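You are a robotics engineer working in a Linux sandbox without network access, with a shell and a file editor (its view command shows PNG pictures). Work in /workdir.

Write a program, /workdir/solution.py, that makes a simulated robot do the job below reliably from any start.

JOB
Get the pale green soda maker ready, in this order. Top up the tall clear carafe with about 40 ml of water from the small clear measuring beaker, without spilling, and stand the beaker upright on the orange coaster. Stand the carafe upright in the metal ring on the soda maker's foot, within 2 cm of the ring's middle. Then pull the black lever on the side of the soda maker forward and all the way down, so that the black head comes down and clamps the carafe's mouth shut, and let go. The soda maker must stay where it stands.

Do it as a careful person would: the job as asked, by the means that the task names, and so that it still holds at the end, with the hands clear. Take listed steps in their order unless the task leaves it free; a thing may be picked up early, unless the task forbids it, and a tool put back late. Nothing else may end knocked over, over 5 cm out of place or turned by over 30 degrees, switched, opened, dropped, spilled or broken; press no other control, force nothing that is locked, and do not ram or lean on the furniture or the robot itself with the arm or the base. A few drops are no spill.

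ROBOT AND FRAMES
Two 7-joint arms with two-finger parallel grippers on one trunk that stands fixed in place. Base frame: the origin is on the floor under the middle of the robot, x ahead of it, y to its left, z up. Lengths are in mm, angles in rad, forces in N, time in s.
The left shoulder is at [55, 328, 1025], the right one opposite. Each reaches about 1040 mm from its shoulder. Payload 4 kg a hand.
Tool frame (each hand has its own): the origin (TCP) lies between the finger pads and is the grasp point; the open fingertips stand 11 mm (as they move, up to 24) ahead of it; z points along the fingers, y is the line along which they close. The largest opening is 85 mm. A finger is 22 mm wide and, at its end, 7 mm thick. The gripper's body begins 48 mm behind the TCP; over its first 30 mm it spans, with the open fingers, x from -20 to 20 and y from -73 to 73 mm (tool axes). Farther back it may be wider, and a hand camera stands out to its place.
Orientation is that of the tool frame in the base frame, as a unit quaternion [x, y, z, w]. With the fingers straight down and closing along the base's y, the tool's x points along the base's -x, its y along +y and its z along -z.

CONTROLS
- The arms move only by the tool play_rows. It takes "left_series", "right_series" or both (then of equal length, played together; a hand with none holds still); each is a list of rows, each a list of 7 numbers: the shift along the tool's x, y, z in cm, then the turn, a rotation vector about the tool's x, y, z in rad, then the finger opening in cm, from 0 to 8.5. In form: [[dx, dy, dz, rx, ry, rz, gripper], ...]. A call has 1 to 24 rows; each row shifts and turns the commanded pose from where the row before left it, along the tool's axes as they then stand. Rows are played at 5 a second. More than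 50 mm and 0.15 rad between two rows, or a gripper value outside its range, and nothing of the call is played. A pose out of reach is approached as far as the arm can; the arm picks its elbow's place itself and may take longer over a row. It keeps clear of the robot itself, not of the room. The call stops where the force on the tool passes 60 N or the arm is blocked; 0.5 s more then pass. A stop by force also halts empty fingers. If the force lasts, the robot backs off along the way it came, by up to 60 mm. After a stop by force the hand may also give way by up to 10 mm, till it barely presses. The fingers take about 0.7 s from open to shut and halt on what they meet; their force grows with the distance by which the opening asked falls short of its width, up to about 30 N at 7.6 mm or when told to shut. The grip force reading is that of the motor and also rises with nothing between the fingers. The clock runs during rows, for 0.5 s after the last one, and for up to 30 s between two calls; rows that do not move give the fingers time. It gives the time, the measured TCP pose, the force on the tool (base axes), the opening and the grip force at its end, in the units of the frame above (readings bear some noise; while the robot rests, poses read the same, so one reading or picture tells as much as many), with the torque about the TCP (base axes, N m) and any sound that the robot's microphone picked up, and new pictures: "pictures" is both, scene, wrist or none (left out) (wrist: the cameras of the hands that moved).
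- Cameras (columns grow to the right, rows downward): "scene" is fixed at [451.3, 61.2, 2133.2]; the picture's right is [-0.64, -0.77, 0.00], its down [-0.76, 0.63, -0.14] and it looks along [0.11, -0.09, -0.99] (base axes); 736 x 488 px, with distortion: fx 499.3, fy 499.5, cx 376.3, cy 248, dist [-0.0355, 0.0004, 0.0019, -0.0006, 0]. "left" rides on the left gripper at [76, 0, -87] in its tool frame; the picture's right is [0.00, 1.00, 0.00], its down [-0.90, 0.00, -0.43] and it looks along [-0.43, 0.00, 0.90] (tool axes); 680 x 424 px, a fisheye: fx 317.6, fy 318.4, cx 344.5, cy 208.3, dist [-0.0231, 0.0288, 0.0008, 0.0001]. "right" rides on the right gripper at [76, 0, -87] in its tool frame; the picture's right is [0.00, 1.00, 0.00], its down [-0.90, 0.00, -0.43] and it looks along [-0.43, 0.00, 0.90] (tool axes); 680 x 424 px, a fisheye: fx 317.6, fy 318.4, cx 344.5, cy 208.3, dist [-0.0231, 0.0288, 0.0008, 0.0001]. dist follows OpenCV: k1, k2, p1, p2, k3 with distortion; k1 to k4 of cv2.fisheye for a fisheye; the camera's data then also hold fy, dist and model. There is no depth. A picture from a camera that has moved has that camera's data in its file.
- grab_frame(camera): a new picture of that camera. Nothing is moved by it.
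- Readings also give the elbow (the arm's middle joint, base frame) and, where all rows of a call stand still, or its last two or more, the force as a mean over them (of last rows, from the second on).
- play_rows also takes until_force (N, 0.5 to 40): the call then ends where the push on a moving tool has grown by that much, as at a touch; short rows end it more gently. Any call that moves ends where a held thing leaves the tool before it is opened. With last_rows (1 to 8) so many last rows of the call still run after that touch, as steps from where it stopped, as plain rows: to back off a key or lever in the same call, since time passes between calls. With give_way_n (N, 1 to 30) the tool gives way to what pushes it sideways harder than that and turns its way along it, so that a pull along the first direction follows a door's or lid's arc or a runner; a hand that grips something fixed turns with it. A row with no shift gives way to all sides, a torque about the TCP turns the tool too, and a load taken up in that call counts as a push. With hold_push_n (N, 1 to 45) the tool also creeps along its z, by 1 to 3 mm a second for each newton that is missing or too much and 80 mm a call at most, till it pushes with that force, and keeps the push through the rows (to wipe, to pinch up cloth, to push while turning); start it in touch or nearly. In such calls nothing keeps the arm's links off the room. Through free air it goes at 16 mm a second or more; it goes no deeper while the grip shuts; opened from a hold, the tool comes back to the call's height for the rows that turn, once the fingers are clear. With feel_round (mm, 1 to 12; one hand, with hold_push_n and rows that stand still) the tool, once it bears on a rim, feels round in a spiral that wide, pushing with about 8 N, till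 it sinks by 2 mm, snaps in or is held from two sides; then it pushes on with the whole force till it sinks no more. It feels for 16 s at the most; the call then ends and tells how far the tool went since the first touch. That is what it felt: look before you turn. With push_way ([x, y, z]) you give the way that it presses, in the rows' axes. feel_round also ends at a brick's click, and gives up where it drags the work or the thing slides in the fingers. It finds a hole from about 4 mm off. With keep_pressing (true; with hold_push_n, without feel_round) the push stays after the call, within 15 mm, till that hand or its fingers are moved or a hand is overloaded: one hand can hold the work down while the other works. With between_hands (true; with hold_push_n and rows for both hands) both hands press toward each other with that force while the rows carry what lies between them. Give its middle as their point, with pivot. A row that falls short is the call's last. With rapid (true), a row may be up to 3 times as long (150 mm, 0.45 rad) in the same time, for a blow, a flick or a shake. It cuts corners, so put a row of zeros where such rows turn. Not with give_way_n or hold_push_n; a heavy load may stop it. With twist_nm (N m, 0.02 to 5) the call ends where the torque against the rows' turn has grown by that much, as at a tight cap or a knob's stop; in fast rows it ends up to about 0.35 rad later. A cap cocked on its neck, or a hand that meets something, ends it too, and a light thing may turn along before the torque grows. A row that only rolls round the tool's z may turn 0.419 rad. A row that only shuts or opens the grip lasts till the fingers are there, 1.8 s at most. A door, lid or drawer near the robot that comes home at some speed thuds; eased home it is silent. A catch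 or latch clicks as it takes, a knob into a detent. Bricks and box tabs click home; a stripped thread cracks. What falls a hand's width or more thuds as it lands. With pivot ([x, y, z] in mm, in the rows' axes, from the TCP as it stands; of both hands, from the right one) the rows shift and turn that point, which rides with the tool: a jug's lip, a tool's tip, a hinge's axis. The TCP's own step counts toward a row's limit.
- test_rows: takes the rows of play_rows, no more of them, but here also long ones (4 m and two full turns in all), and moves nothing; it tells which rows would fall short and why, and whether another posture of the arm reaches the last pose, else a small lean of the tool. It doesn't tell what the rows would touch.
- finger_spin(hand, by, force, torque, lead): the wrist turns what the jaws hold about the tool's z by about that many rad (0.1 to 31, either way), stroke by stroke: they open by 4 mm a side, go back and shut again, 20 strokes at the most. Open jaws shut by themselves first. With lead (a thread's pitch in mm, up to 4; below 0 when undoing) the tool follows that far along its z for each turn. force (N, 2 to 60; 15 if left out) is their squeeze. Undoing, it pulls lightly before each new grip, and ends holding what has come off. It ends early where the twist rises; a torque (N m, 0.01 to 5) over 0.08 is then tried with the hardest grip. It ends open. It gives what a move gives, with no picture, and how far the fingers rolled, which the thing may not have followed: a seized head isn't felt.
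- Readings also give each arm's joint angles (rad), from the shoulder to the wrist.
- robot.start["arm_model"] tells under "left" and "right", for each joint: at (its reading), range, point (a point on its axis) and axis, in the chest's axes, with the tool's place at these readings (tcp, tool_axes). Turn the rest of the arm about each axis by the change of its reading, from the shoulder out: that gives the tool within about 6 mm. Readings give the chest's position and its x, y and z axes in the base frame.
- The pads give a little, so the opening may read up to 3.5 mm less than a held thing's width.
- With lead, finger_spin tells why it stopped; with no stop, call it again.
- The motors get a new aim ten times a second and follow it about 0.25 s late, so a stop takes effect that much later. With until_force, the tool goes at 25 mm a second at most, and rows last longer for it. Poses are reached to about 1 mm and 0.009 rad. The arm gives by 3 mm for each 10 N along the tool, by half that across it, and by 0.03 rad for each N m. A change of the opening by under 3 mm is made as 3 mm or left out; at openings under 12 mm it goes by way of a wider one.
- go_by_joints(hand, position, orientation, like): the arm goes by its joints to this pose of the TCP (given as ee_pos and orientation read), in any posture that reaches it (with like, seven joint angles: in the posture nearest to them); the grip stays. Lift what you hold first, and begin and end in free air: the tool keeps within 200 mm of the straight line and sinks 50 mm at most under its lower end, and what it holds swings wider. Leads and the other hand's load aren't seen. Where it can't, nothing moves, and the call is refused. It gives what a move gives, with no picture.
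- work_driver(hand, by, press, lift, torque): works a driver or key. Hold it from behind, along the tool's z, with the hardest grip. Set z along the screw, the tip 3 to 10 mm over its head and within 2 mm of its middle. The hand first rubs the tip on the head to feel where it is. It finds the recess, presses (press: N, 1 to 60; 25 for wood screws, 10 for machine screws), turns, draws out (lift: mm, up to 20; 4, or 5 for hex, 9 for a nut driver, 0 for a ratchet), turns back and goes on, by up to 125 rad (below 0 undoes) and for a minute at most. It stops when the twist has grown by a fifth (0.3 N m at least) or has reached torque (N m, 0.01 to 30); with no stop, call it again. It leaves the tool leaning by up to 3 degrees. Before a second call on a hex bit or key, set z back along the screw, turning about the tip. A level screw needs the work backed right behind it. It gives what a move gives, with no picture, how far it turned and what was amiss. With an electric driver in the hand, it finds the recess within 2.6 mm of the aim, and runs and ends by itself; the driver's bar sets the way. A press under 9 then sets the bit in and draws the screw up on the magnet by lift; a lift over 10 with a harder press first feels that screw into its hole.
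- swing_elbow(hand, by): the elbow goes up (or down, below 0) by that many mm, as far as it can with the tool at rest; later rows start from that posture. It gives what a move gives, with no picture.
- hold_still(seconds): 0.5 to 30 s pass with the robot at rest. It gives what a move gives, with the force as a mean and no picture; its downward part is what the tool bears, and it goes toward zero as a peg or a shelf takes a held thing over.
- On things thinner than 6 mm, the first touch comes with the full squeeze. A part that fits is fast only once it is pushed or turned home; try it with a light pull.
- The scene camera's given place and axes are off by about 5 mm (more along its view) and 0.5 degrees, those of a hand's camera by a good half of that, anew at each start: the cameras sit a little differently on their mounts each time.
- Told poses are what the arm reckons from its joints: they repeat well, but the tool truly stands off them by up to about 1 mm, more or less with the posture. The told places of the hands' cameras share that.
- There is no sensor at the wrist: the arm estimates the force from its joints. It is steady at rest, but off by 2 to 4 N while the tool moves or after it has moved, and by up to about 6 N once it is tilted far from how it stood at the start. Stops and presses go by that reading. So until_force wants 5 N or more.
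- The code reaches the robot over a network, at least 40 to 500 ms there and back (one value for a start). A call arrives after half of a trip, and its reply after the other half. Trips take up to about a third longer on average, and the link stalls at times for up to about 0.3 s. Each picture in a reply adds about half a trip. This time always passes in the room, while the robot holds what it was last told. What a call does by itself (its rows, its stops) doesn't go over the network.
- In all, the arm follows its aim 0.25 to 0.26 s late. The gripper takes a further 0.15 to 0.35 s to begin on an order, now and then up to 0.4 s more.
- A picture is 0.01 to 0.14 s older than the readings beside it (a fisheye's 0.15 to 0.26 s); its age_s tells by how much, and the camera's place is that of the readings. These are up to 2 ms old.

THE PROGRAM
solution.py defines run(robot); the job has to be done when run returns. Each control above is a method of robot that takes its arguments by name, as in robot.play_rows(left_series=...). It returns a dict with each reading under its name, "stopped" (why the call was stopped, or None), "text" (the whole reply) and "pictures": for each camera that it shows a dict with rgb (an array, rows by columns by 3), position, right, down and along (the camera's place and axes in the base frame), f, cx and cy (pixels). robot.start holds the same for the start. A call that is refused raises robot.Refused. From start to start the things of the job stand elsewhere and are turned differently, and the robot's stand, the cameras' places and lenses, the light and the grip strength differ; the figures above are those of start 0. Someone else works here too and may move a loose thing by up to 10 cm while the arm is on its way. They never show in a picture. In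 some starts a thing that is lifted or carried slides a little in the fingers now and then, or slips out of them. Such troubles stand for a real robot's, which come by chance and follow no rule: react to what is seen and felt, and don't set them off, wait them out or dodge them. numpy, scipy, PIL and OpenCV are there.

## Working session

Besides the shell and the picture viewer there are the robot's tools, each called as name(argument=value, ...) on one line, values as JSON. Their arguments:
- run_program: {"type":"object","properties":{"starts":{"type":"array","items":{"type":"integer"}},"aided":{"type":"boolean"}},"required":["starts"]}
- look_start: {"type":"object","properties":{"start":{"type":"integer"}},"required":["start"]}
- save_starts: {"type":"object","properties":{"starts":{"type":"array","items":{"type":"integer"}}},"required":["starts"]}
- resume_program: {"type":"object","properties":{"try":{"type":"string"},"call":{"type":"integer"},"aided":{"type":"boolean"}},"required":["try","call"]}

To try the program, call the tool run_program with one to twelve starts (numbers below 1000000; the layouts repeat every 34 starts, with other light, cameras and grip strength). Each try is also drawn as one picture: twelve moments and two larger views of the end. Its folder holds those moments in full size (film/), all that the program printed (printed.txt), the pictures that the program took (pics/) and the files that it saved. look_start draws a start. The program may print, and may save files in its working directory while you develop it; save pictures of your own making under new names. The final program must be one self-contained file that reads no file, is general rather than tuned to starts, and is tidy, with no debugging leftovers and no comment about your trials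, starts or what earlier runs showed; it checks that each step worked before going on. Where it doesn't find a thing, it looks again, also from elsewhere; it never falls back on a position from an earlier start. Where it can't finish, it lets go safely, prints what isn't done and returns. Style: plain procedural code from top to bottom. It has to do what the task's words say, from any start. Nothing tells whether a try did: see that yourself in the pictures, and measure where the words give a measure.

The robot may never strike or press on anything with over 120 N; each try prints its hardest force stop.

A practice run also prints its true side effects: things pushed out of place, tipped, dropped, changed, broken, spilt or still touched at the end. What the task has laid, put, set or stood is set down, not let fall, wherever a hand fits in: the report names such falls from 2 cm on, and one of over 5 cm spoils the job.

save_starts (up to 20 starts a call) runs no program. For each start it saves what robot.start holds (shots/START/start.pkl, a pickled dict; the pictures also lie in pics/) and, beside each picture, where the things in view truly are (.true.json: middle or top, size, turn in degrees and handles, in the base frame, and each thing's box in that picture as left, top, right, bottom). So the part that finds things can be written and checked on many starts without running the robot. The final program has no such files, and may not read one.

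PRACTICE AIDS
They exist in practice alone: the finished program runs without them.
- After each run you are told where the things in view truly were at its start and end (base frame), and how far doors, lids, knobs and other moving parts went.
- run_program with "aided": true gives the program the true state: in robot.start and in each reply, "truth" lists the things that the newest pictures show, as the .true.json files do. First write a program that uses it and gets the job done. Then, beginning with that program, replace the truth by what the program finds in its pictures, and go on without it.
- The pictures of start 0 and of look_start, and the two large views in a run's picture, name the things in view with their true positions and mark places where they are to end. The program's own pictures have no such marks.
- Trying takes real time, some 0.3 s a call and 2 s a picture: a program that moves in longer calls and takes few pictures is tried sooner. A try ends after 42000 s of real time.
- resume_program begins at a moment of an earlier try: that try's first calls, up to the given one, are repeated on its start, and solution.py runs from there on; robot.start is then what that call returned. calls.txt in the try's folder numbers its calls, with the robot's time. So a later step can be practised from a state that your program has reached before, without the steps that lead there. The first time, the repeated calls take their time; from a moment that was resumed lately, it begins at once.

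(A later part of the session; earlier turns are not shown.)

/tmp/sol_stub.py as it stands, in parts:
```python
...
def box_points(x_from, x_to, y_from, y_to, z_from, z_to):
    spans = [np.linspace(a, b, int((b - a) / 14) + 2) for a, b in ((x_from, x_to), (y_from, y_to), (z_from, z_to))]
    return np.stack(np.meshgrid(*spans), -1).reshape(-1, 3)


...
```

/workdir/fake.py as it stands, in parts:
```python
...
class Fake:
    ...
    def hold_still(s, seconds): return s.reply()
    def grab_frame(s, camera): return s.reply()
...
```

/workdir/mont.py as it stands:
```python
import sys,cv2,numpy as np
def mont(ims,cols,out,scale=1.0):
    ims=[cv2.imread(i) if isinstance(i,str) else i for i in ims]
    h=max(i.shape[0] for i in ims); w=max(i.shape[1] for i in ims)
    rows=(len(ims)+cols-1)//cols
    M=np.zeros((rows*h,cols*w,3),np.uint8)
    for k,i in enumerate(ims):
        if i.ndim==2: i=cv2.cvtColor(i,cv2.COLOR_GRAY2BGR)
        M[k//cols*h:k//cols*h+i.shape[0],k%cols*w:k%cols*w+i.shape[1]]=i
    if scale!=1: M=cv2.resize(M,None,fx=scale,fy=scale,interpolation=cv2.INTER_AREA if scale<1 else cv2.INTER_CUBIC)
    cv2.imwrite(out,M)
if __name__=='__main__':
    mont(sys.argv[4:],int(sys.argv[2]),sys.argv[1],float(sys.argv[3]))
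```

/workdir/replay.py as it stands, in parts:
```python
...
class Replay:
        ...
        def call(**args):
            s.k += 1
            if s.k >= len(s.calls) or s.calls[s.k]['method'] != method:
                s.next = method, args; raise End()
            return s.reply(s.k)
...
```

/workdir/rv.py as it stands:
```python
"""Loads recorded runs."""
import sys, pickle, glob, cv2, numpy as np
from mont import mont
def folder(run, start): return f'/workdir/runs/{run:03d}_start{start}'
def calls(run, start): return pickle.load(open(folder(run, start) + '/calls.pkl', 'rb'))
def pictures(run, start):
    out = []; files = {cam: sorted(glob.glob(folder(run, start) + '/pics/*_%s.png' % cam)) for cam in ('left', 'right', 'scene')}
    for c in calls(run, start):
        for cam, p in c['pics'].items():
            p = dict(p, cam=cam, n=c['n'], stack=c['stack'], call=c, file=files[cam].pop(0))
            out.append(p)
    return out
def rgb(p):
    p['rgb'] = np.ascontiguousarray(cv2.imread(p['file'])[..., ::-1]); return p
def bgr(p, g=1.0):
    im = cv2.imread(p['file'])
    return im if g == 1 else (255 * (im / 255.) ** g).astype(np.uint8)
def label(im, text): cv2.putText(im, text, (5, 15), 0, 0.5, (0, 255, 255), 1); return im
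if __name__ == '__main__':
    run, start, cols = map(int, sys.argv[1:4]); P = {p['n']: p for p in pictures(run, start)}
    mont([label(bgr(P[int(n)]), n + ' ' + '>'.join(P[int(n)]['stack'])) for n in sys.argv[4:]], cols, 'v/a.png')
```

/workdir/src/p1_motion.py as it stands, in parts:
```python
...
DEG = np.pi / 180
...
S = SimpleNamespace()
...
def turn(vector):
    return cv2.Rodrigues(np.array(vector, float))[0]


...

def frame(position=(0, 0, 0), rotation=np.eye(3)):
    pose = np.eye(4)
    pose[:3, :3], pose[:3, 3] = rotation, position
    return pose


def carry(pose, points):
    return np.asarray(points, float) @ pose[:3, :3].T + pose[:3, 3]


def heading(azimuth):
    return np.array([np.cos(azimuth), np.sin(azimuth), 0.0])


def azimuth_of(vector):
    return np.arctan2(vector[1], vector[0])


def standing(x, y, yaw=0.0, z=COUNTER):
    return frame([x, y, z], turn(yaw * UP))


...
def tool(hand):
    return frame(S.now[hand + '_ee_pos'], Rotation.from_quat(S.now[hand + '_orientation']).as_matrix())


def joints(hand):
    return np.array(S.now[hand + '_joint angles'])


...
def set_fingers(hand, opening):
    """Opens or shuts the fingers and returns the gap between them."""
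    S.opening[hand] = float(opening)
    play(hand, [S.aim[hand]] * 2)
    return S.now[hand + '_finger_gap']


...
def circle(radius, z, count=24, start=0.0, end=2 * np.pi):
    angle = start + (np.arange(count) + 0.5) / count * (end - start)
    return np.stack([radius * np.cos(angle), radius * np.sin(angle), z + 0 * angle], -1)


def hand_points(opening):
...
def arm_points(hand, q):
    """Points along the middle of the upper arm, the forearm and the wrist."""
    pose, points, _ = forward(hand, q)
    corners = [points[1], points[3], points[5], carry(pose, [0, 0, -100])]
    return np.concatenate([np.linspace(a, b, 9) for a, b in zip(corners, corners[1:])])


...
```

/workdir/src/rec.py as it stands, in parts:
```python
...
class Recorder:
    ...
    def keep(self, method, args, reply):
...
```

View /workdir/v/a.png

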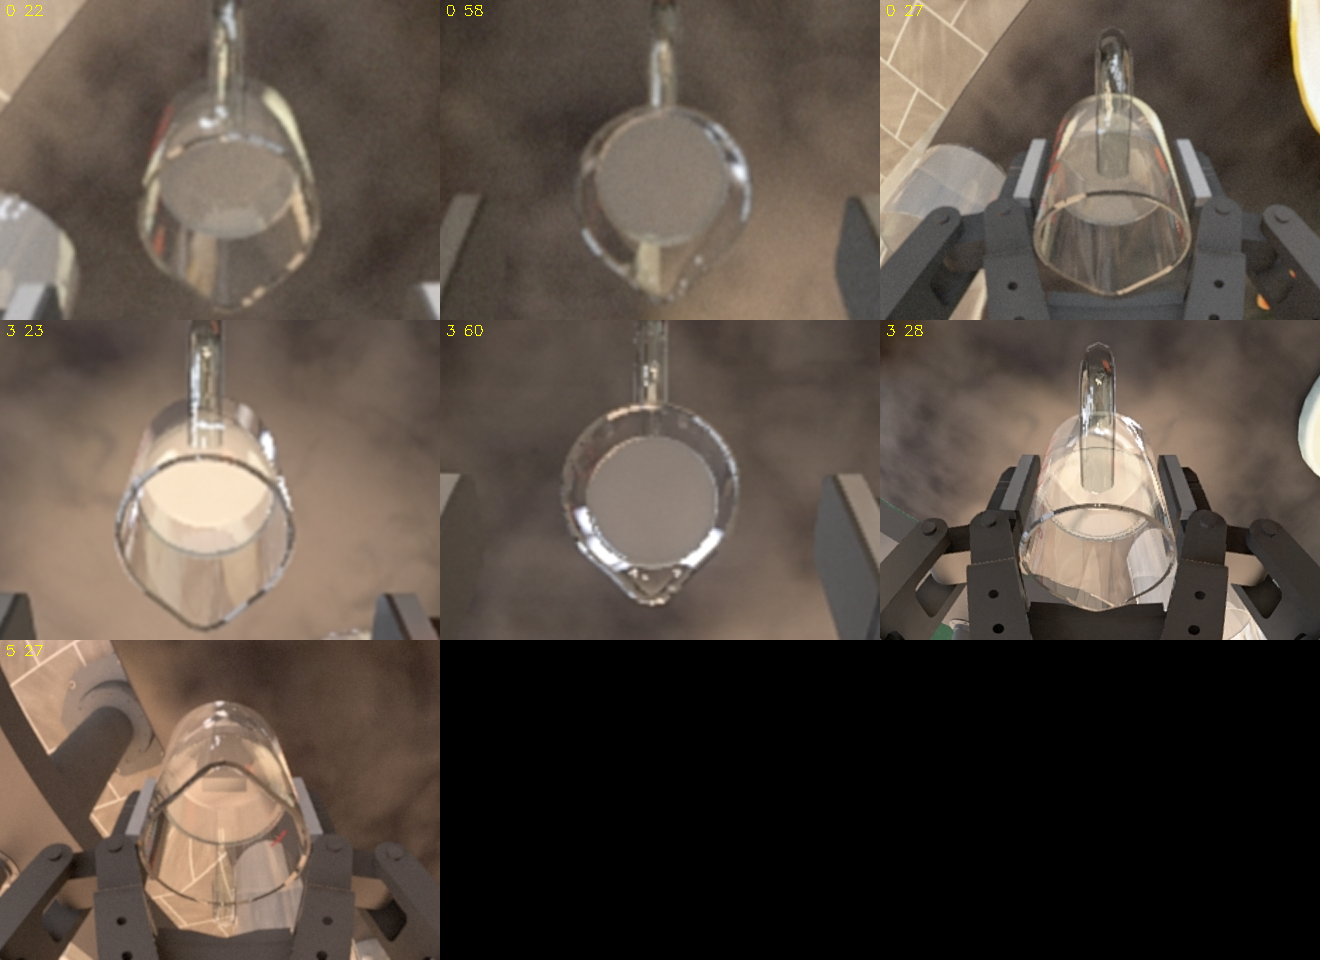

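```bash
cd /workdir; cat > src/p2_vision.py <<'EOF'


# ---------------------------------------------------------------- outlines

def edge(points, radius=0.0):
    """The pieces of a line as pairs of (x, y, z, radius); with a radius, the line is the middle of a tube."""
    points = np.c_[points, np.broadcast_to(radius, len(points))]
    along = np.r_[0, np.cumsum(np.linalg.norm(np.diff(points[:, :3], axis=0), axis=1))]
    even = np.stack([np.interp(np.linspace(0, along[-1], int(along[-1] / 5) + 2), along, part) for part in points.T], -1)
    pieces = np.stack([even[:-1], even[1:]], 1)
    return np.r_[pieces, pieces * [1, 1, 1, -1]] if np.any(radius) else pieces


def hoop(radius, z, tube=0.0, start=0, end=360):
    return edge(circle(radius, z, 200, start * DEG, end * DEG), tube)


def sides(profile, x=0.0):
    """The outline of an upright round thing, from pairs of height and radius."""
    return edge([[x, 0, z] for z, _ in profile], [radius for _, radius in profile])


# What looks the same from all round, and what shows how a thing is turned.
ROUND = {
    'beaker': np.r_[hoop(25, 70, 0.9), sides([(0, 26), (70, 26)]), hoop(26, 0)],
    'carafe': np.r_[hoop(26.5, 192, 2), sides([(0, 39), (120, 39), (165, 27), (190, 27)]), hoop(39, 0)],
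    'coaster': hoop(48, 6),
    'maker': np.r_[hoop(46.5, 21, 3.5), sides([(258, 31), (280, 31)]), sides([(305, 42), (345, 42)])],
}
TURNED = {
    'beaker': np.r_[edge([[25, 0, 60], [45, 0, 60], [52, 0, 52], [52, 0, 25], [45, 0, 17], [25, 0, 17]] * np.array([-1, 1, 1]), 5),
                    edge([[19, -16.5, 70], [32, 0, 70], [19, 16.5, 70]], 0.9)],
    'maker': np.r_[sides([(30, 40), (290, 40)], 120), edge([[-30, 62.5, 16], [120, 62.5, 16]]),
                   edge([[-30, -62.5, 16], [120, -62.5, 16]]), edge([[-70, -25, 16], [-70, 25, 16]])],
}


def outline(name):
    return np.r_[ROUND[name], TURNED[name]] if name in TURNED else ROUND[name]


# ---------------------------------------------------------------- pictures

def project(view, points):
    """The pixels at which points appear."""
    x, y, z = np.moveaxis((points - view.pose[:3, 3]) @ view.pose[:3, :3], -1, 0)
    k = view.lens['dist']
    if view.lens['model'] == 'fisheye':
        off_axis = np.hypot(x, y) + 1e-9
        angle = np.minimum(np.arctan2(off_axis, z), 1.6)
        scale = angle * np.polyval([k[3], k[2], k[1], k[0], 1], angle ** 2) / off_axis
        u, v = x * scale, y * scale
    else:
        x, y = x / z, y / z
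        square = x * x + y * y
        scale = np.polyval([k[4], k[1], k[0], 1], square) + 2 * (k[2] * y + k[3] * x)
        u, v = x * scale + k[3] * square, y * scale + k[2] * square
    return np.stack([view.lens['cx'] + view.lens['f'] * u, view.lens['cy'] + view.lens['fy'] * v], -1)


def sample(image, pixels):
    """The values of an image at these pixels, and zero outside it."""
    flat = pixels.reshape(-1, 2).astype(np.float32)
    table = np.resize(flat, (len(flat) // 1024 + 1, 1024, 2))
    values = cv2.remap(image, table, None, cv2.INTER_LINEAR)
    return values.reshape(-1, *image.shape[2:])[:len(flat)].reshape(*pixels.shape[:-1], *image.shape[2:])


def nudge(change):
    """The pose for a small shift and turn."""
    return frame(change[:3], turn(change[3:6]))


def covered(view, points, radius):
    """The part of a picture that balls round these points cover."""
    mask = np.zeros(view.grey.shape, np.uint8)
    away = np.linalg.norm(points - view.pose[:3, 3], axis=1)
    ahead = (points - view.pose[:3, 3]) @ view.pose[:3, 2] > np.maximum(0.3 * away, 45)
    for pixel, far in zip(project(view, points[ahead]), away[ahead]):
        cv2.circle(mask, np.rint(pixel).astype(int).tolist(), int(view.lens['f'] * radius / far) + 1, 1, -1)
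    return mask > 0


def look(camera):
    """A new picture with its camera's pose, the part not hidden by the robot, and how the edges in it run."""
    S.robot.hold_still(seconds=0.5)
    return view_of(camera, S.robot.grab_frame(camera=camera)['pictures'][camera])


def view_of(camera, picture):
    told = frame(picture['position'], np.transpose([picture['right'], picture['down'], picture['along']]))
    view = SimpleNamespace(camera=camera, lens=picture, told=told, pose=told @ nudge(S.mount[camera]),
                           rgb=np.float32(picture['rgb']), grey=np.float32(picture['rgb']).mean(2))
    rows, columns = np.indices(view.grey.shape)
    view.clear = np.hypot(columns - picture['cx'], rows - picture['cy']) < picture['f'] * 1.05
    for hand in ('left', 'right'):
        view.clear &= ~covered(view, carry(tool(hand), hand_points(S.now[hand + '_finger_gap'])), 8)
        if hand != camera:
            view.clear &= ~covered(view, arm_points(hand, joints(hand)), 62)
    down, across = np.gradient(cv2.GaussianBlur(view.grey, None, 0.8))
    strength = cv2.GaussianBlur(across ** 2 + down ** 2, None, 2.5) + 2.0 ** 2
    view.edges = np.dstack([across ** 2 - down ** 2, 2 * across * down]) / strength[..., None]
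    return view


def trace(view, pieces, pose):
    """The pixel in the middle of each piece of an outline, the way across it there, and its length in pixels.

    The pose may be a stack of poses.
    """
    points = pieces[..., :3] @ np.swapaxes(pose[..., None, :3, :3], -1, -2) + pose[..., None, None, :3, 3]
    aside = np.cross(points[..., 1:, :] - points[..., :1, :], points - view.pose[:3, 3])
    ends = project(view, points + pieces[..., 3:] * aside / np.linalg.norm(aside, axis=-1, keepdims=True))
    run = ends[..., 1, :] - ends[..., 0, :]
    length = np.linalg.norm(run, axis=-1) + 1e-9
    return ends.mean(-2), run[..., ::-1] * [-1, 1] / length[..., None], length


def edge_along(edges, pixels, across):
    """How strongly an edge runs through each pixel at right angles to across."""
    field, x, y = sample(edges, pixels), across[..., 0], across[..., 1]
    return field[..., 0] * (x * x - y * y) + field[..., 1] * 2 * x * y


def match(views, pieces, poses, blur=1.0):
    """For each pose, the mean edge strength along the outline, and the share of the outline that is in sight."""
    total, seen, whole = 0, 0, 0
    for view in views:
        pixels, across, length = trace(view, pieces, poses)
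        weight = length * view.clear_at(pixels) if False else length * sample(np.float32(view.clear), pixels)
        total += (weight * edge_along(cv2.GaussianBlur(view.edges, None, blur), pixels, across)).sum(-1)
        seen, whole = seen + weight.sum(-1), whole + length.sum(-1)
    return total / (seen + 0.15 * whole), seen / whole


def settle(scene, spreads, reaches=(4, 3, 2, 1.5, 1, 1, 1), masked=True):
    """The changes, expected within these spreads, that lay outlines best on the edges in the pictures.

    scene(changes) lists a view, the pieces of an outline and their pose for everything that is to match.
    """
    spreads = np.array(spreads, float)
    found, offsets = np.zeros(len(spreads)), np.linspace(-3, 3, 25)
    for reach in reaches:
        parts = scene(found * spreads)
        traces = [trace(*part) for part in parts]
        across = np.concatenate([part[1] for part in traces])
        pixels = np.concatenate([part[0] for part in traces])
        slopes = np.transpose([((np.concatenate([trace(*part)[0] for part in scene((found + step) * spreads)]) - pixels)
                                * across).sum(1) * 100 for step in np.eye(len(found)) / 100])
        edges = np.concatenate([edge_along(view.edges * (view.clear[..., None] if masked else 1),
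                                           middle[:, None] + reach * offsets[:, None] * way[:, None], way[:, None])
                                for (view, _, _), (middle, way, _) in zip(parts, traces)]).clip(0) ** 2
        lengths, change = np.concatenate([part[2] for part in traces]), np.zeros(len(found))
        for _ in range(10):
            near = edges * np.exp(-0.5 * (offsets - slopes @ change[:, None] / reach) ** 2)
            share = lengths / 6 / (near.sum(1) + 2) / reach ** 2
            change = np.linalg.solve((slopes.T * share * near.sum(1)) @ slopes + np.eye(len(found)),
                                     slopes.T @ (share * (near @ offsets) * reach) - found)
        found += change
    return found * spreads
EOF
sed -i 's/weight = length \* view.clear_at(pixels) if False else length/weight = length/' src/p2_vision.py
cat > vt.py <<'EOF'
"""Helpers for offline vision tests."""
import rv, numpy as np, cv2, time, glob, sys
from mont import mont
from types import SimpleNamespace
_text = ''.join(open('/workdir/src/' + f).read() for f in ('p1_motion.py', 'p2_vision.py', 'p3_steps.py'))
open('/tmp/sol_vt.py', 'w').write(_text)
exec(compile(_text, '/tmp/sol_vt.py', 'exec'))
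log = lambda *a: None
NAMES = {'beaker': 'small measuring beaker', 'carafe': 'soda carafe', 'coaster': 'cork coaster', 'maker': 'soda maker stand'}
AIDED = [(9, 2), (9, 5), (9, 8)] + [(10, s) for s in (0, 3, 4, 7, 12, 14, 16, 18, 23, 24)]
def true_pose(T, name):
    t = T[NAMES[name]]
    if name == 'maker': return standing(*t['top'][:2], (t['yaw'] + 90) * DEG)
    yaw = t['yaw'] * DEG * (name == 'beaker'); c = np.array(t['centre']) + 12 * heading(yaw) * (name == 'beaker')
    return standing(c[0], c[1], yaw, t['foot_top_z'][0])
def load(run, start, keep=lambda p: True):
    C = rv.calls(run, start); S.robot = SimpleNamespace(start=C[0]['reply']); S.now = {}; T = {}; out = []
    S.mount = {c: np.zeros(6) for c in ('left', 'right', 'scene')}; S.held = None
    P = rv.pictures(run, start)
    for c in C:
        S.now.update(c['reply']); T.update({t['name']: t for t in c['reply'].get('truth') or []})
        for p in P:
            if p['n'] == c['n'] and keep(p):
                v = view_of(p['cam'], rv.rgb(p)); v.n, v.stack, v.call, v.T, v.tool = c['n'], c['stack'], c, dict(T), tool('left')
                v.truth = {n: true_pose(T, n) for n in NAMES if NAMES[n] in T}; out.append(v)
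    return out
def draw(view, parts, centre=None, half=(110, 80), s=2, g=0.7, mask=False, text=''):
    im = (255 * (view.rgb[..., ::-1] / 255.) ** g).astype(np.uint8)
    if mask: im[~view.clear] = im[~view.clear] // 2 + np.uint8([80, 0, 0])
    if centre is None: o = np.zeros(2)
    else:
        u = np.rint(project(view, np.array(centre, float))); o = u - half; im = cv2.getRectSubPix(im, (2 * half[0] + 1, 2 * half[1] + 1), tuple(u))
    im = cv2.resize(im, None, fx=s, fy=s, interpolation=cv2.INTER_CUBIC)
    for k, (pieces, pose) in enumerate(parts):
        for u in trace(view, pieces, pose)[0]:
            cv2.circle(im, tuple(np.rint(((u - o + .5) * s - .5) * 8).astype(int).tolist()), 6, [(0, 255, 0), (255, 0, 255), (255, 255, 0)][k % 3], -1, cv2.LINE_AA, 3)
    return rv.label(im, '%s %s' % (view.n, text))
def off(a, b): return np.round([*(a[:2, 3] - b[:2, 3]), (azimuth_of(a[:3, 0]) - azimuth_of(b[:3, 0]) + np.pi) % (2 * np.pi) / DEG - 180], 1).tolist()
def calibrate_true(V, names=NAMES):
    def scene(c):
        out = []
        for v in V:
            v.pose = v.told @ nudge(c[:6] if v.camera == 'left' else c[6:])
            out += [(v, outline(n), v.truth[n]) for n in names]
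        return out
    c = settle(scene, [3, 3, 3, .005, .005, .005] * 2); scene(c); S.mount['left'], S.mount['right'] = c[:6], c[6:]
    return c
EOF
python - <<'EOF'
from vt import *
V=load(10,12,lambda p:'survey' in p['stack'] and p['cam']!='scene')
t=time.time(); c=calibrate_true(V); print(np.round(c[:3],1),np.round(c[3:6]/DEG,2),np.round(c[6:9],1),np.round(c[9:]/DEG,2),time.time()-t)
mont([draw(v,[(outline(n),v.truth[n]) for n in NAMES],s=2,mask=True) for v in (V[1],V[4])],1,'v/a.png')
EOF
```

```text
[-0.2  3.9 -2.6] [ 0.37  0.05 -0.26] [-0.1 -1.2  2. ] [-0.19 -0.   -1.07] 0.6683990955352783
```

View /workdir/v/a.png

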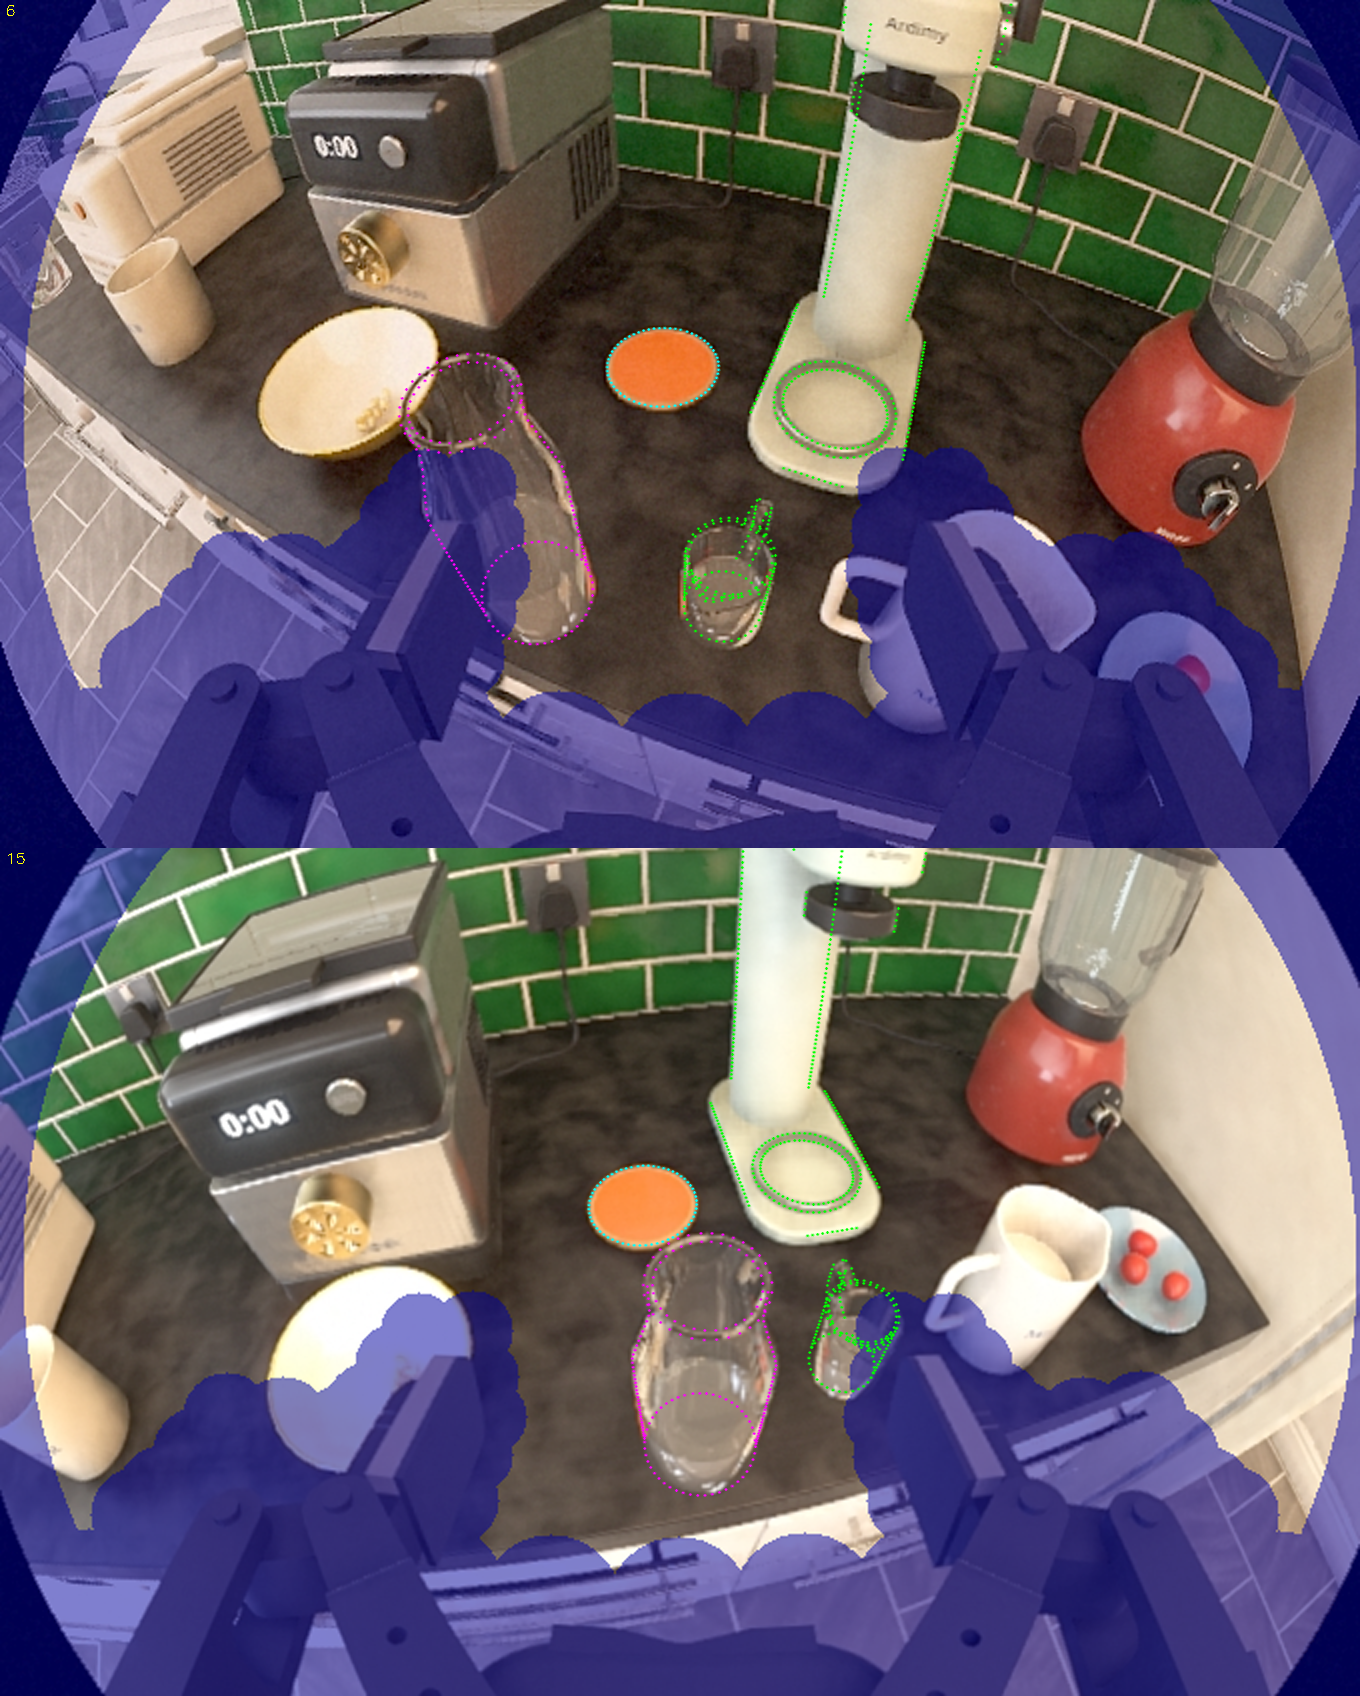

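```bash
cd /workdir; python - <<'EOF'
import re
s=open('src/p2_vision.py').read()
a=s.index('def edge('); b=s.index('def outline(')
s=s[:a]+'''def edge(points, radius=0.0):
    """The pieces of a line as pairs of (x, y, z, radius); the edge is seen that far to one side of the line."""
    points = np.c_[points, np.broadcast_to(radius, len(points))]
    along = np.r_[0, np.cumsum(np.linalg.norm(np.diff(points[:, :3], axis=0), axis=1))]
    even = np.stack([np.interp(np.linspace(0, along[-1], int(along[-1] / 5) + 2), along, part) for part in points.T], -1)
    return np.stack([even[:-1], even[1:]], 1)


def tube(points, radius):
    return np.r_[edge(points, radius), edge(points, -np.array(radius))]


def arc(radius, z, start=0, end=360, x=0, y=0):
    return circle(radius, z, 200, start * DEG, end * DEG) + [x, y, 0]


def sides(profile, x=0.0):
    """The outline of an upright round thing, from pairs of height and radius."""
    return tube([[x, 0, z] for z, _ in profile], [radius for _, radius in profile])


# What looks the same from all round, and what shows how a thing is turned.
ROUND = {
    'beaker': np.r_[tube(arc(25, 70), 0.9), sides([(0, 26), (70, 26)]), edge(arc(26, 0))],
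    'carafe': np.r_[tube(arc(26.5, 192), 2), sides([(0, 39), (120, 39), (165, 27), (190, 27)]), edge(arc(39, 0))],
    'coaster': edge(arc(48, 6)),
    'maker': np.r_[tube(arc(46.5, 21), 3.5), sides([(258, 31), (280, 31)])],
}
TURNED = {
    'beaker': np.r_[tube([[-25, 0, 60], [-45, 0, 60], [-52, 0, 52], [-52, 0, 25], [-45, 0, 17], [-25, 0, 17]], 5),
                    tube([[19, -16.5, 70], [32, 0, 70], [19, 16.5, 70]], 0.9)],
    'maker': np.r_[sides([(30, 42), (250, 42)], 110),
                   edge(np.r_[[[120, 56, 8]], arc(30, 8, 90, 180, -34, 26), arc(30, 8, 180, 270, -34, -26), [[120, -56, 8]]], 9)],
}


'''+s[b:]
a=s.index('def covered('); b=s.index('def look(')
s=s[:a]+'''def covered(view, bodies):
    """The part of a picture that these convex bodies, each given as points, cover."""
    mask = np.zeros(view.grey.shape, np.uint8)
    for points in bodies:
        ahead = points[(points - view.pose[:3, 3]) @ view.pose[:3, 2] > 5]
        if len(ahead):
            cv2.fillConvexPoly(mask, cv2.convexHull(np.int32(project(view, ahead))), 1)
    return mask > 0


def robot_parts(hand, seen_by):
    """The parts of a hand and its arm that a camera may see."""
    half = S.now[hand + '_finger_gap'] / 2
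    finger = [box_points(-12, 12, half - 1, half + 10, -34, 26 - half ** 2 / 140),
              box_points(-20, 20, half - 8, half + 31, -60, -13 - half ** 2 / 140), box_points(-22, 22, 0, 72, -90, -56)]
    if hand == seen_by:
        return [carry(tool(hand), part * [1, side, 1]) for part in finger for side in (1, -1)]
    ball = np.r_[circle(65, 0, 8), circle(42, 50, 6), circle(42, -50, 6)]
    return [carry(tool(hand), hand_points(2 * half))] + [ball + point for point in arm_points(hand, joints(hand))]


'''+s[b:]
a=s.index("    view.clear = np.hypot"); b=s.index("    down, across =")
s=s[:a]+'''    in_lens = np.hypot(columns - picture['cx'], rows - picture['cy']) < picture['f'] * 1.07
    view.clear = in_lens & ~covered(view, robot_parts('left', camera) + robot_parts('right', camera))
'''+s[b:]
open('src/p2_vision.py','w').write(s)
EOF
cat > shapefit.py <<'EOF'
from vt import *
import pickle
def rad(p,d,cx=0):
    p=p.copy(); q=p[...,:2]-[cx,0]; r=np.linalg.norm(q,axis=-1,keepdims=True); p[...,:2]+=q/np.maximum(r,1e-6)*d; return p
def thick(p,d): p=p.copy(); p[...,3]+=np.sign(p[...,3])*d; return p
def mv(p,x=0,y=0,z=0): return p+[x,y,z,0]
foot=edge(np.r_[[[120, 56, 8]], arc(30, 8, 90, 180, -34, 26), arc(30, 8, 180, 270, -34, -26), [[120, -56, 8]]], 9)
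def wide(p,d): p=p.copy(); p[...,1]*=1+d/56; return p
PARTS=[('beaker','rim r z t',tube(arc(25,70),.9),lambda p,c:thick(mv(rad(p,c[0]),z=c[1]*0),c[2]*.3),3),
 ('beaker','sides lo hi',sides([(0,26),(70,26)]),lambda p,c:thick(p,c[0]*(1-p[...,2]/70)+c[1]*p[...,2]/70),2),
 ('beaker','base r z',edge(arc(26,0)),lambda p,c:mv(rad(p,c[0]),z=c[1]),2),
 ('carafe','lip r z t',tube(arc(26.5,192),2),lambda p,c:thick(mv(rad(p,c[0]),z=c[1]),c[2]*.3),3),
 ('carafe','sides 0 60 120 145 165 190',sides([(0, 39), (120, 39), (165, 27), (190, 27)]),lambda p,c:thick(p,np.interp(p[...,2],[0,60,120,145,165,190],c)),6),
 ('carafe','base r z',edge(arc(39,0)),lambda p,c:mv(rad(p,c[0]),z=c[1]),2),
 ('coaster','r',edge(arc(48,6)),lambda p,c:rad(p,c[0]),1),
 ('maker','ring r z t',tube(arc(46.5,21),3.5),lambda p,c:thick(mv(rad(p,c[0]),z=c[1]),c[2]*.3),3),
 ('maker','cup r',sides([(258, 31), (280, 31)]),lambda p,c:thick(p,c[0]),1),
 ('maker','col x r',sides([(30, 42), (250, 42)], 110),lambda p,c:thick(mv(p,x=c[0]*2),c[1]),2),
 ('maker','foot x w z t',foot,lambda p,c:thick(mv(wide(p,c[1]),x=c[0],z=c[2]),c[3]),4)]
n=sum(p[4] for p in PARTS); R=[]
for run,start in AIDED[:8]:
    V=load(run,start,lambda p:p['cam']!='scene' and p['n']>0 and ('survey' in p['stack']))
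    def scene(c):
        out=[];k=12;pp=[]
        for name,_,p,f,m in PARTS: pp.append((name,f(p,c[k:k+m]))); k+=m
        pp={nm:np.concatenate([p for a,p in pp if a==nm]) for nm in NAMES}
        for v in V:
            v.pose=v.told@nudge(c[:6] if v.camera=='left' else c[6:12]); out+=[(v,p,v.truth[nm]) for nm,p in pp.items()]
        return out
    c=settle(scene,[3,3,3,.005,.005,.005]*2+[2]*n); R.append(c[12:]); print(start,np.round(c[:12]/np.array([1,1,1,DEG,DEG,DEG]*2),2))
R=np.array(R);k=0
for name,l,p,f,m in PARTS: print(name,l,np.round(np.median(R[:,k:k+m],0),2),np.round(R[:,k:k+m].std(0),2)); k+=m
parts=scene(c)
mont([draw(v,[(p,T) for w,p,T in parts if w is v],s=2,mask=True) for v in (V[2],V[4])],1,'v/a.png')
EOF
python shapefit.py
```

```text
2 [ -4.2    2.18  -3.83  -0.34   0.3   -0.53   1.46   3.31 -13.65   0.32
  -0.22  -0.55]
5 [ 6.99  3.58  0.19  0.4  -0.27 -0.53 -0.19 -1.56 -8.84 -0.07  0.07 -0.37]
8 [-0.16  0.01 -1.32 -0.29  0.3   0.33  0.81 -0.58 -5.29  0.18  0.27  0.44]
0 [-3.73 -2.49 -7.   -0.42 -0.02 -0.06  1.6   0.54 -5.72 -0.24  0.25 -0.36]
3 [ 0.53 -0.55 -4.85 -0.06  0.37  0.15 -0.53 -1.1   5.64  0.11 -0.01 -0.13]
4 [ 2.35 -0.09 -0.54 -0.07  0.28  0.08  2.65 -1.3   0.01 -0.18  0.06  0.15]
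7 [-3.87  3.13  2.74  0.28  0.33 -0.39  2.98  6.97 -2.56  0.38  0.33 -0.15]
12 [-0.63  1.4  -2.47  0.1   0.09 -0.26 -1.13 -1.19 -0.61 -0.17  0.11 -0.83]
beaker rim r z t [-1.53  0.   -2.37] [1.71 0.   0.19]
beaker sides lo hi [-1.47 -1.78] [2.8  1.45]
beaker base r z [-0.4   1.37] [3.34 1.68]
carafe lip r z t [ 1.    4.52 -6.41] [0.45 0.99 0.03]
carafe sides 0 60 120 145 165 190 [-0.02  1.3   0.54  2.21  0.92  0.74] [0.75 0.48 0.36 1.42 0.54 0.82]
carafe base r z [0.21 6.28] [0.64 0.96]
coaster r [0.83] [0.27]
maker ring r z t [  1.64  -6.64 -10.84] [0.36 2.29 3.82]
maker cup r [0.17] [0.4]
maker col x r [-1.09  1.63] [0.43 0.22]
maker foot x w z t [  2.38  -0.32   1.82 -16.4 ] [1.03 0.42 0.61 0.58]
```

View /workdir/v/a.png

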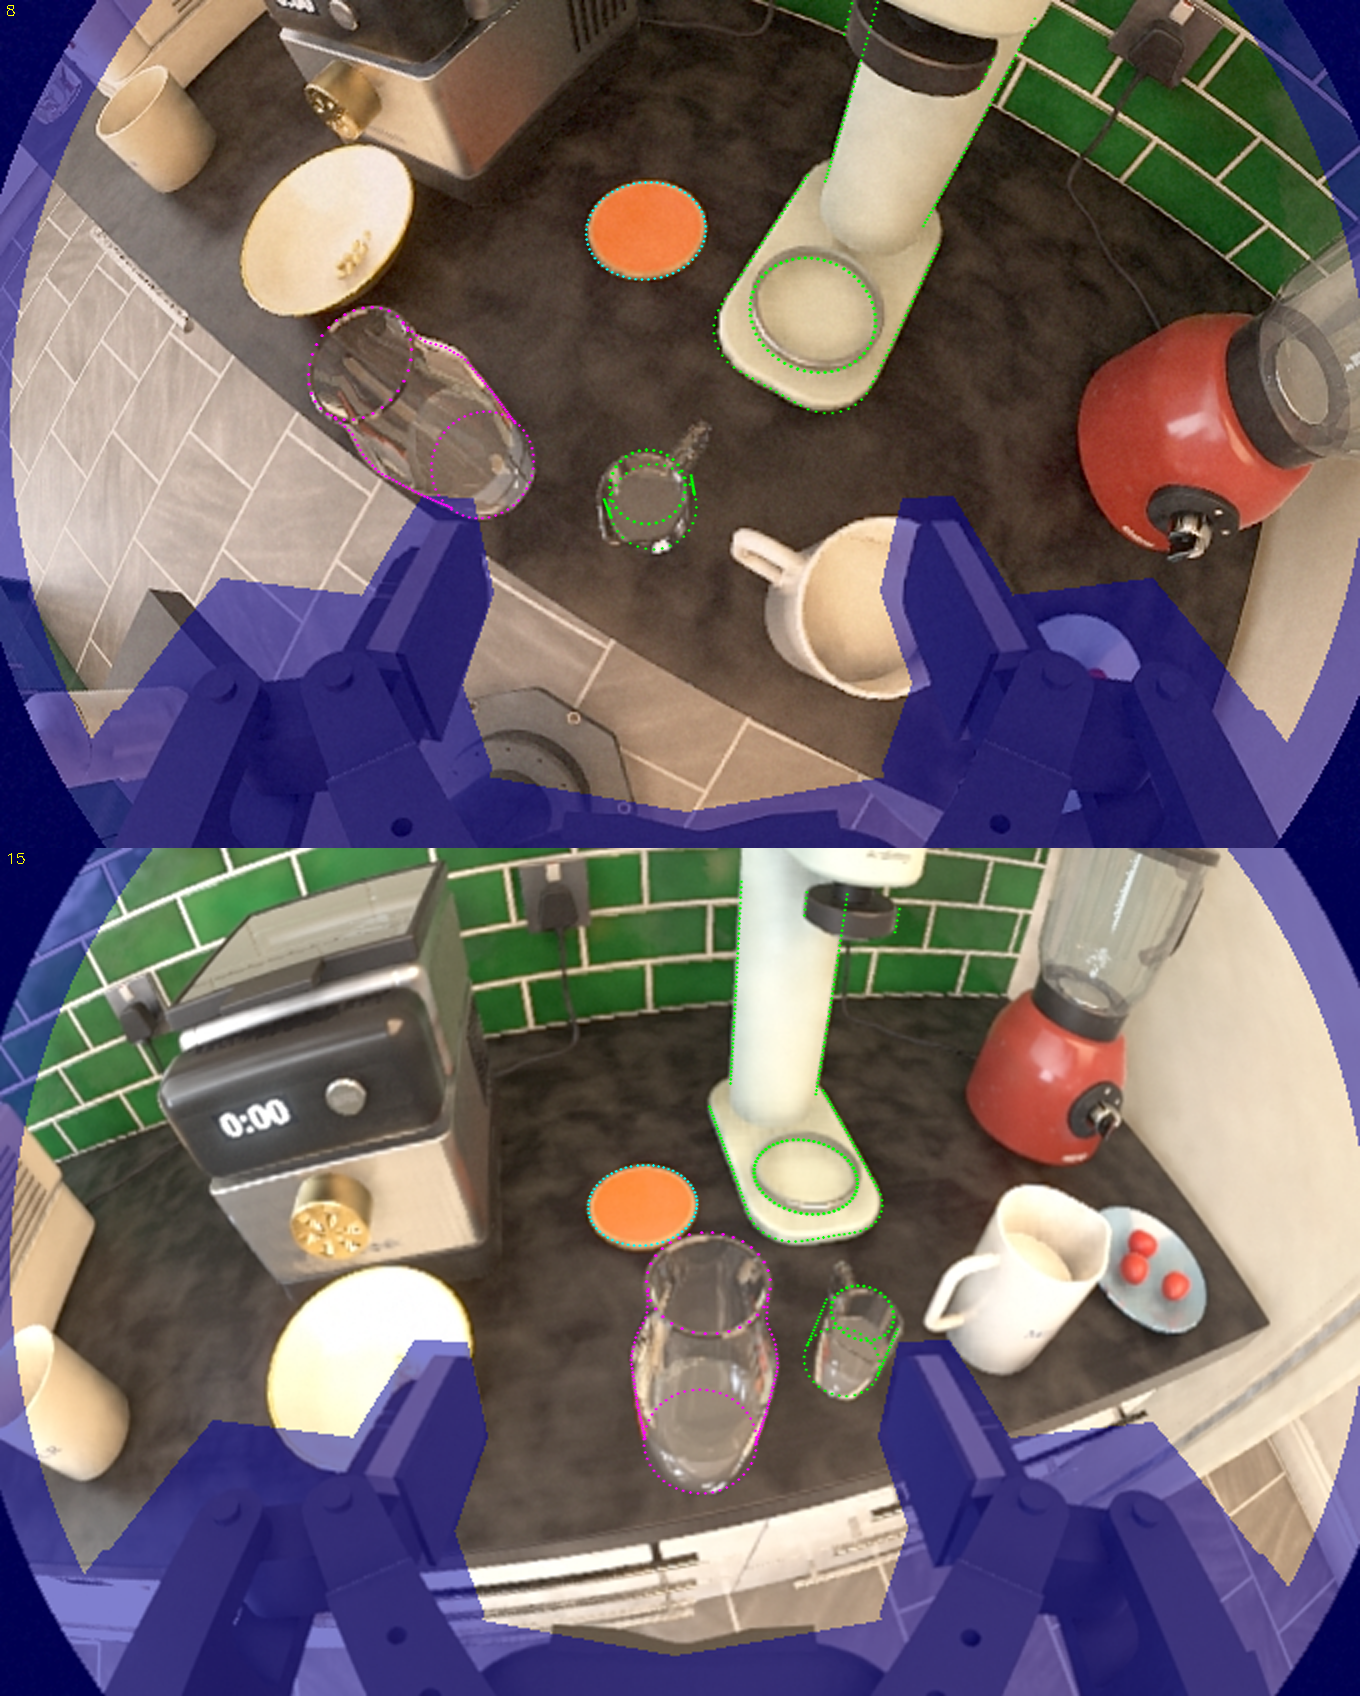

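```bash
cd /workdir; sed -i 's/\[\[120, -56, 8\]\]\], 9)/[[120, -56, 8]]], -8)/; s/sides(\[(30, 42), (250, 42)\], 110)/sides([(30, 43.5), (250, 43.5)], 108)/' src/p2_vision.py
python - <<'EOF'
s=open('shapefit.py').read()
s=s.replace("[[120, -56, 8]]], 9)","[[120, -56, 8]]], -8)").replace("sides([(30, 42), (250, 42)], 110)","sides([(30, 43.5), (250, 43.5)], 108)")
s=s[:s.index("n=sum(")]
s=s.replace("PARTS=[","""PARTS=[('beaker','handle top x z',tube([[-27,0,60],[-45,0,60]],5),lambda p,c:thick(mv(p,z=c[0]),c[1]*.3),2),
 ('beaker','handle back x t',tube([[-52,0,52],[-52,0,25]],5),lambda p,c:thick(mv(p,x=c[0]),c[1]*.3),2),
 ('beaker','spout',tube([[19, -16.5, 70], [32, 0, 70], [19, 16.5, 70]], 0.9),lambda p,c:mv(p,x=c[0]),1),
""").replace("tube(arc(25,70),.9)","tube(arc(25,70,40,320),.9)")
s+='''
n=sum(p[4] for p in PARTS); R=[]; OFF=[]
for run,start in AIDED:
    V=load(run,start,lambda p:p['cam']!='scene' and p['n']>0 and ('survey' in p['stack'] or 'find_again' in p['stack']))
    sv=[v for v in V if 'survey' in v.stack]
    c0=calibrate_true(sv,['carafe','coaster','maker'])
    first=[v for v in V if 'take' in v.stack][0]
    for v in V: v.names=list(NAMES) if v in sv else []
    if 'take_beaker' in first.stack and np.linalg.norm(first.tool[:3,3]-first.truth['beaker'][:3,3])<160: first.names=['beaker']
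    for v in V:
        if v.camera=='right' and 'top_up' in v.stack: v.names=['carafe']
        if v.camera=='right' and 'carafe_to_ring' in v.stack and v.call['held']: v.names=['maker']
    def scene(c):
        out=[];k=15;pp=[]
        for name,_,p,f,m in PARTS: pp.append((name,f(p,c[k:k+m]))); k+=m
        pp={nm:np.concatenate([p for a,p in pp if a==nm]) for nm in NAMES}
        for v in V:
            v.pose=v.told@nudge((c0+c[:12])[:6] if v.camera=='left' else (c0+c[:12])[6:12])
            out+=[(v,pp[nm],v.truth[nm]@standing(*(b+c[12:15])*(nm=='beaker'),0)) for nm in v.names]
        return out
    b=np.zeros(3)
    b=settle(lambda c:[p for p in scene(np.r_[[0]*12,c,[0]*n]) if p[0] in sv+[first]],[5,5,.2])
    c=settle(scene,[1,1,1,.002,.002,.002]*2+[1,1,.05]+[1.5]*n,(1,.7,.5,.5,.5,.5)); R.append(c[15:]); print(start,np.round((c0+c[:12])/np.array([1,1,1,DEG,DEG,DEG]*2),1),np.round((b+c[12:15])/[1,1,DEG],1))
    if start in (12,0,3): 
        parts=scene(c)
        for v in V:
            if len(v.names)==1 and (v.names!=['carafe'] or v.call['n']==[w.n for w in V if w.names==['carafe']][0]): OFF.append(draw(v,[(p,T) for w,p,T in parts if w is v],v.truth[v.names[0]][:3,3]+[0,0,{'beaker':40,'carafe':110,'maker':20}[v.names[0]]],(110,100),2))
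R=np.array(R);k=0
for name,l,p,f,m in PARTS: print(name,l,np.round(np.median(R[:,k:k+m],0),2),np.round(R[:,k:k+m].std(0),2)); k+=m
mont(OFF,3,'v/a.png')
'''
open('shapefit.py','w').write(s)
EOF
python shapefit.py
```

```text
Traceback (most recent call last):
  File "/workdir/shapefit.py", line 44, in <module>
    b=settle(lambda c:[p for p in scene(np.r_[[0]*12,c,[0]*n]) if p[0] in sv+[first]],[5,5,.2])
  File "/tmp/sol_vt.py", line 503, in settle
    parts = scene(found * spreads)
  File "/workdir/shapefit.py", line 44, in <lambda>
    b=settle(lambda c:[p for p in scene(np.r_[[0]*12,c,[0]*n]) if p[0] in sv+[first]],[5,5,.2])
                                                                  ^^^^^^^^^^^^^^^^^^
ValueError: The truth value of an array with more than one element is ambiguous. Use a.any() or a.all()
```

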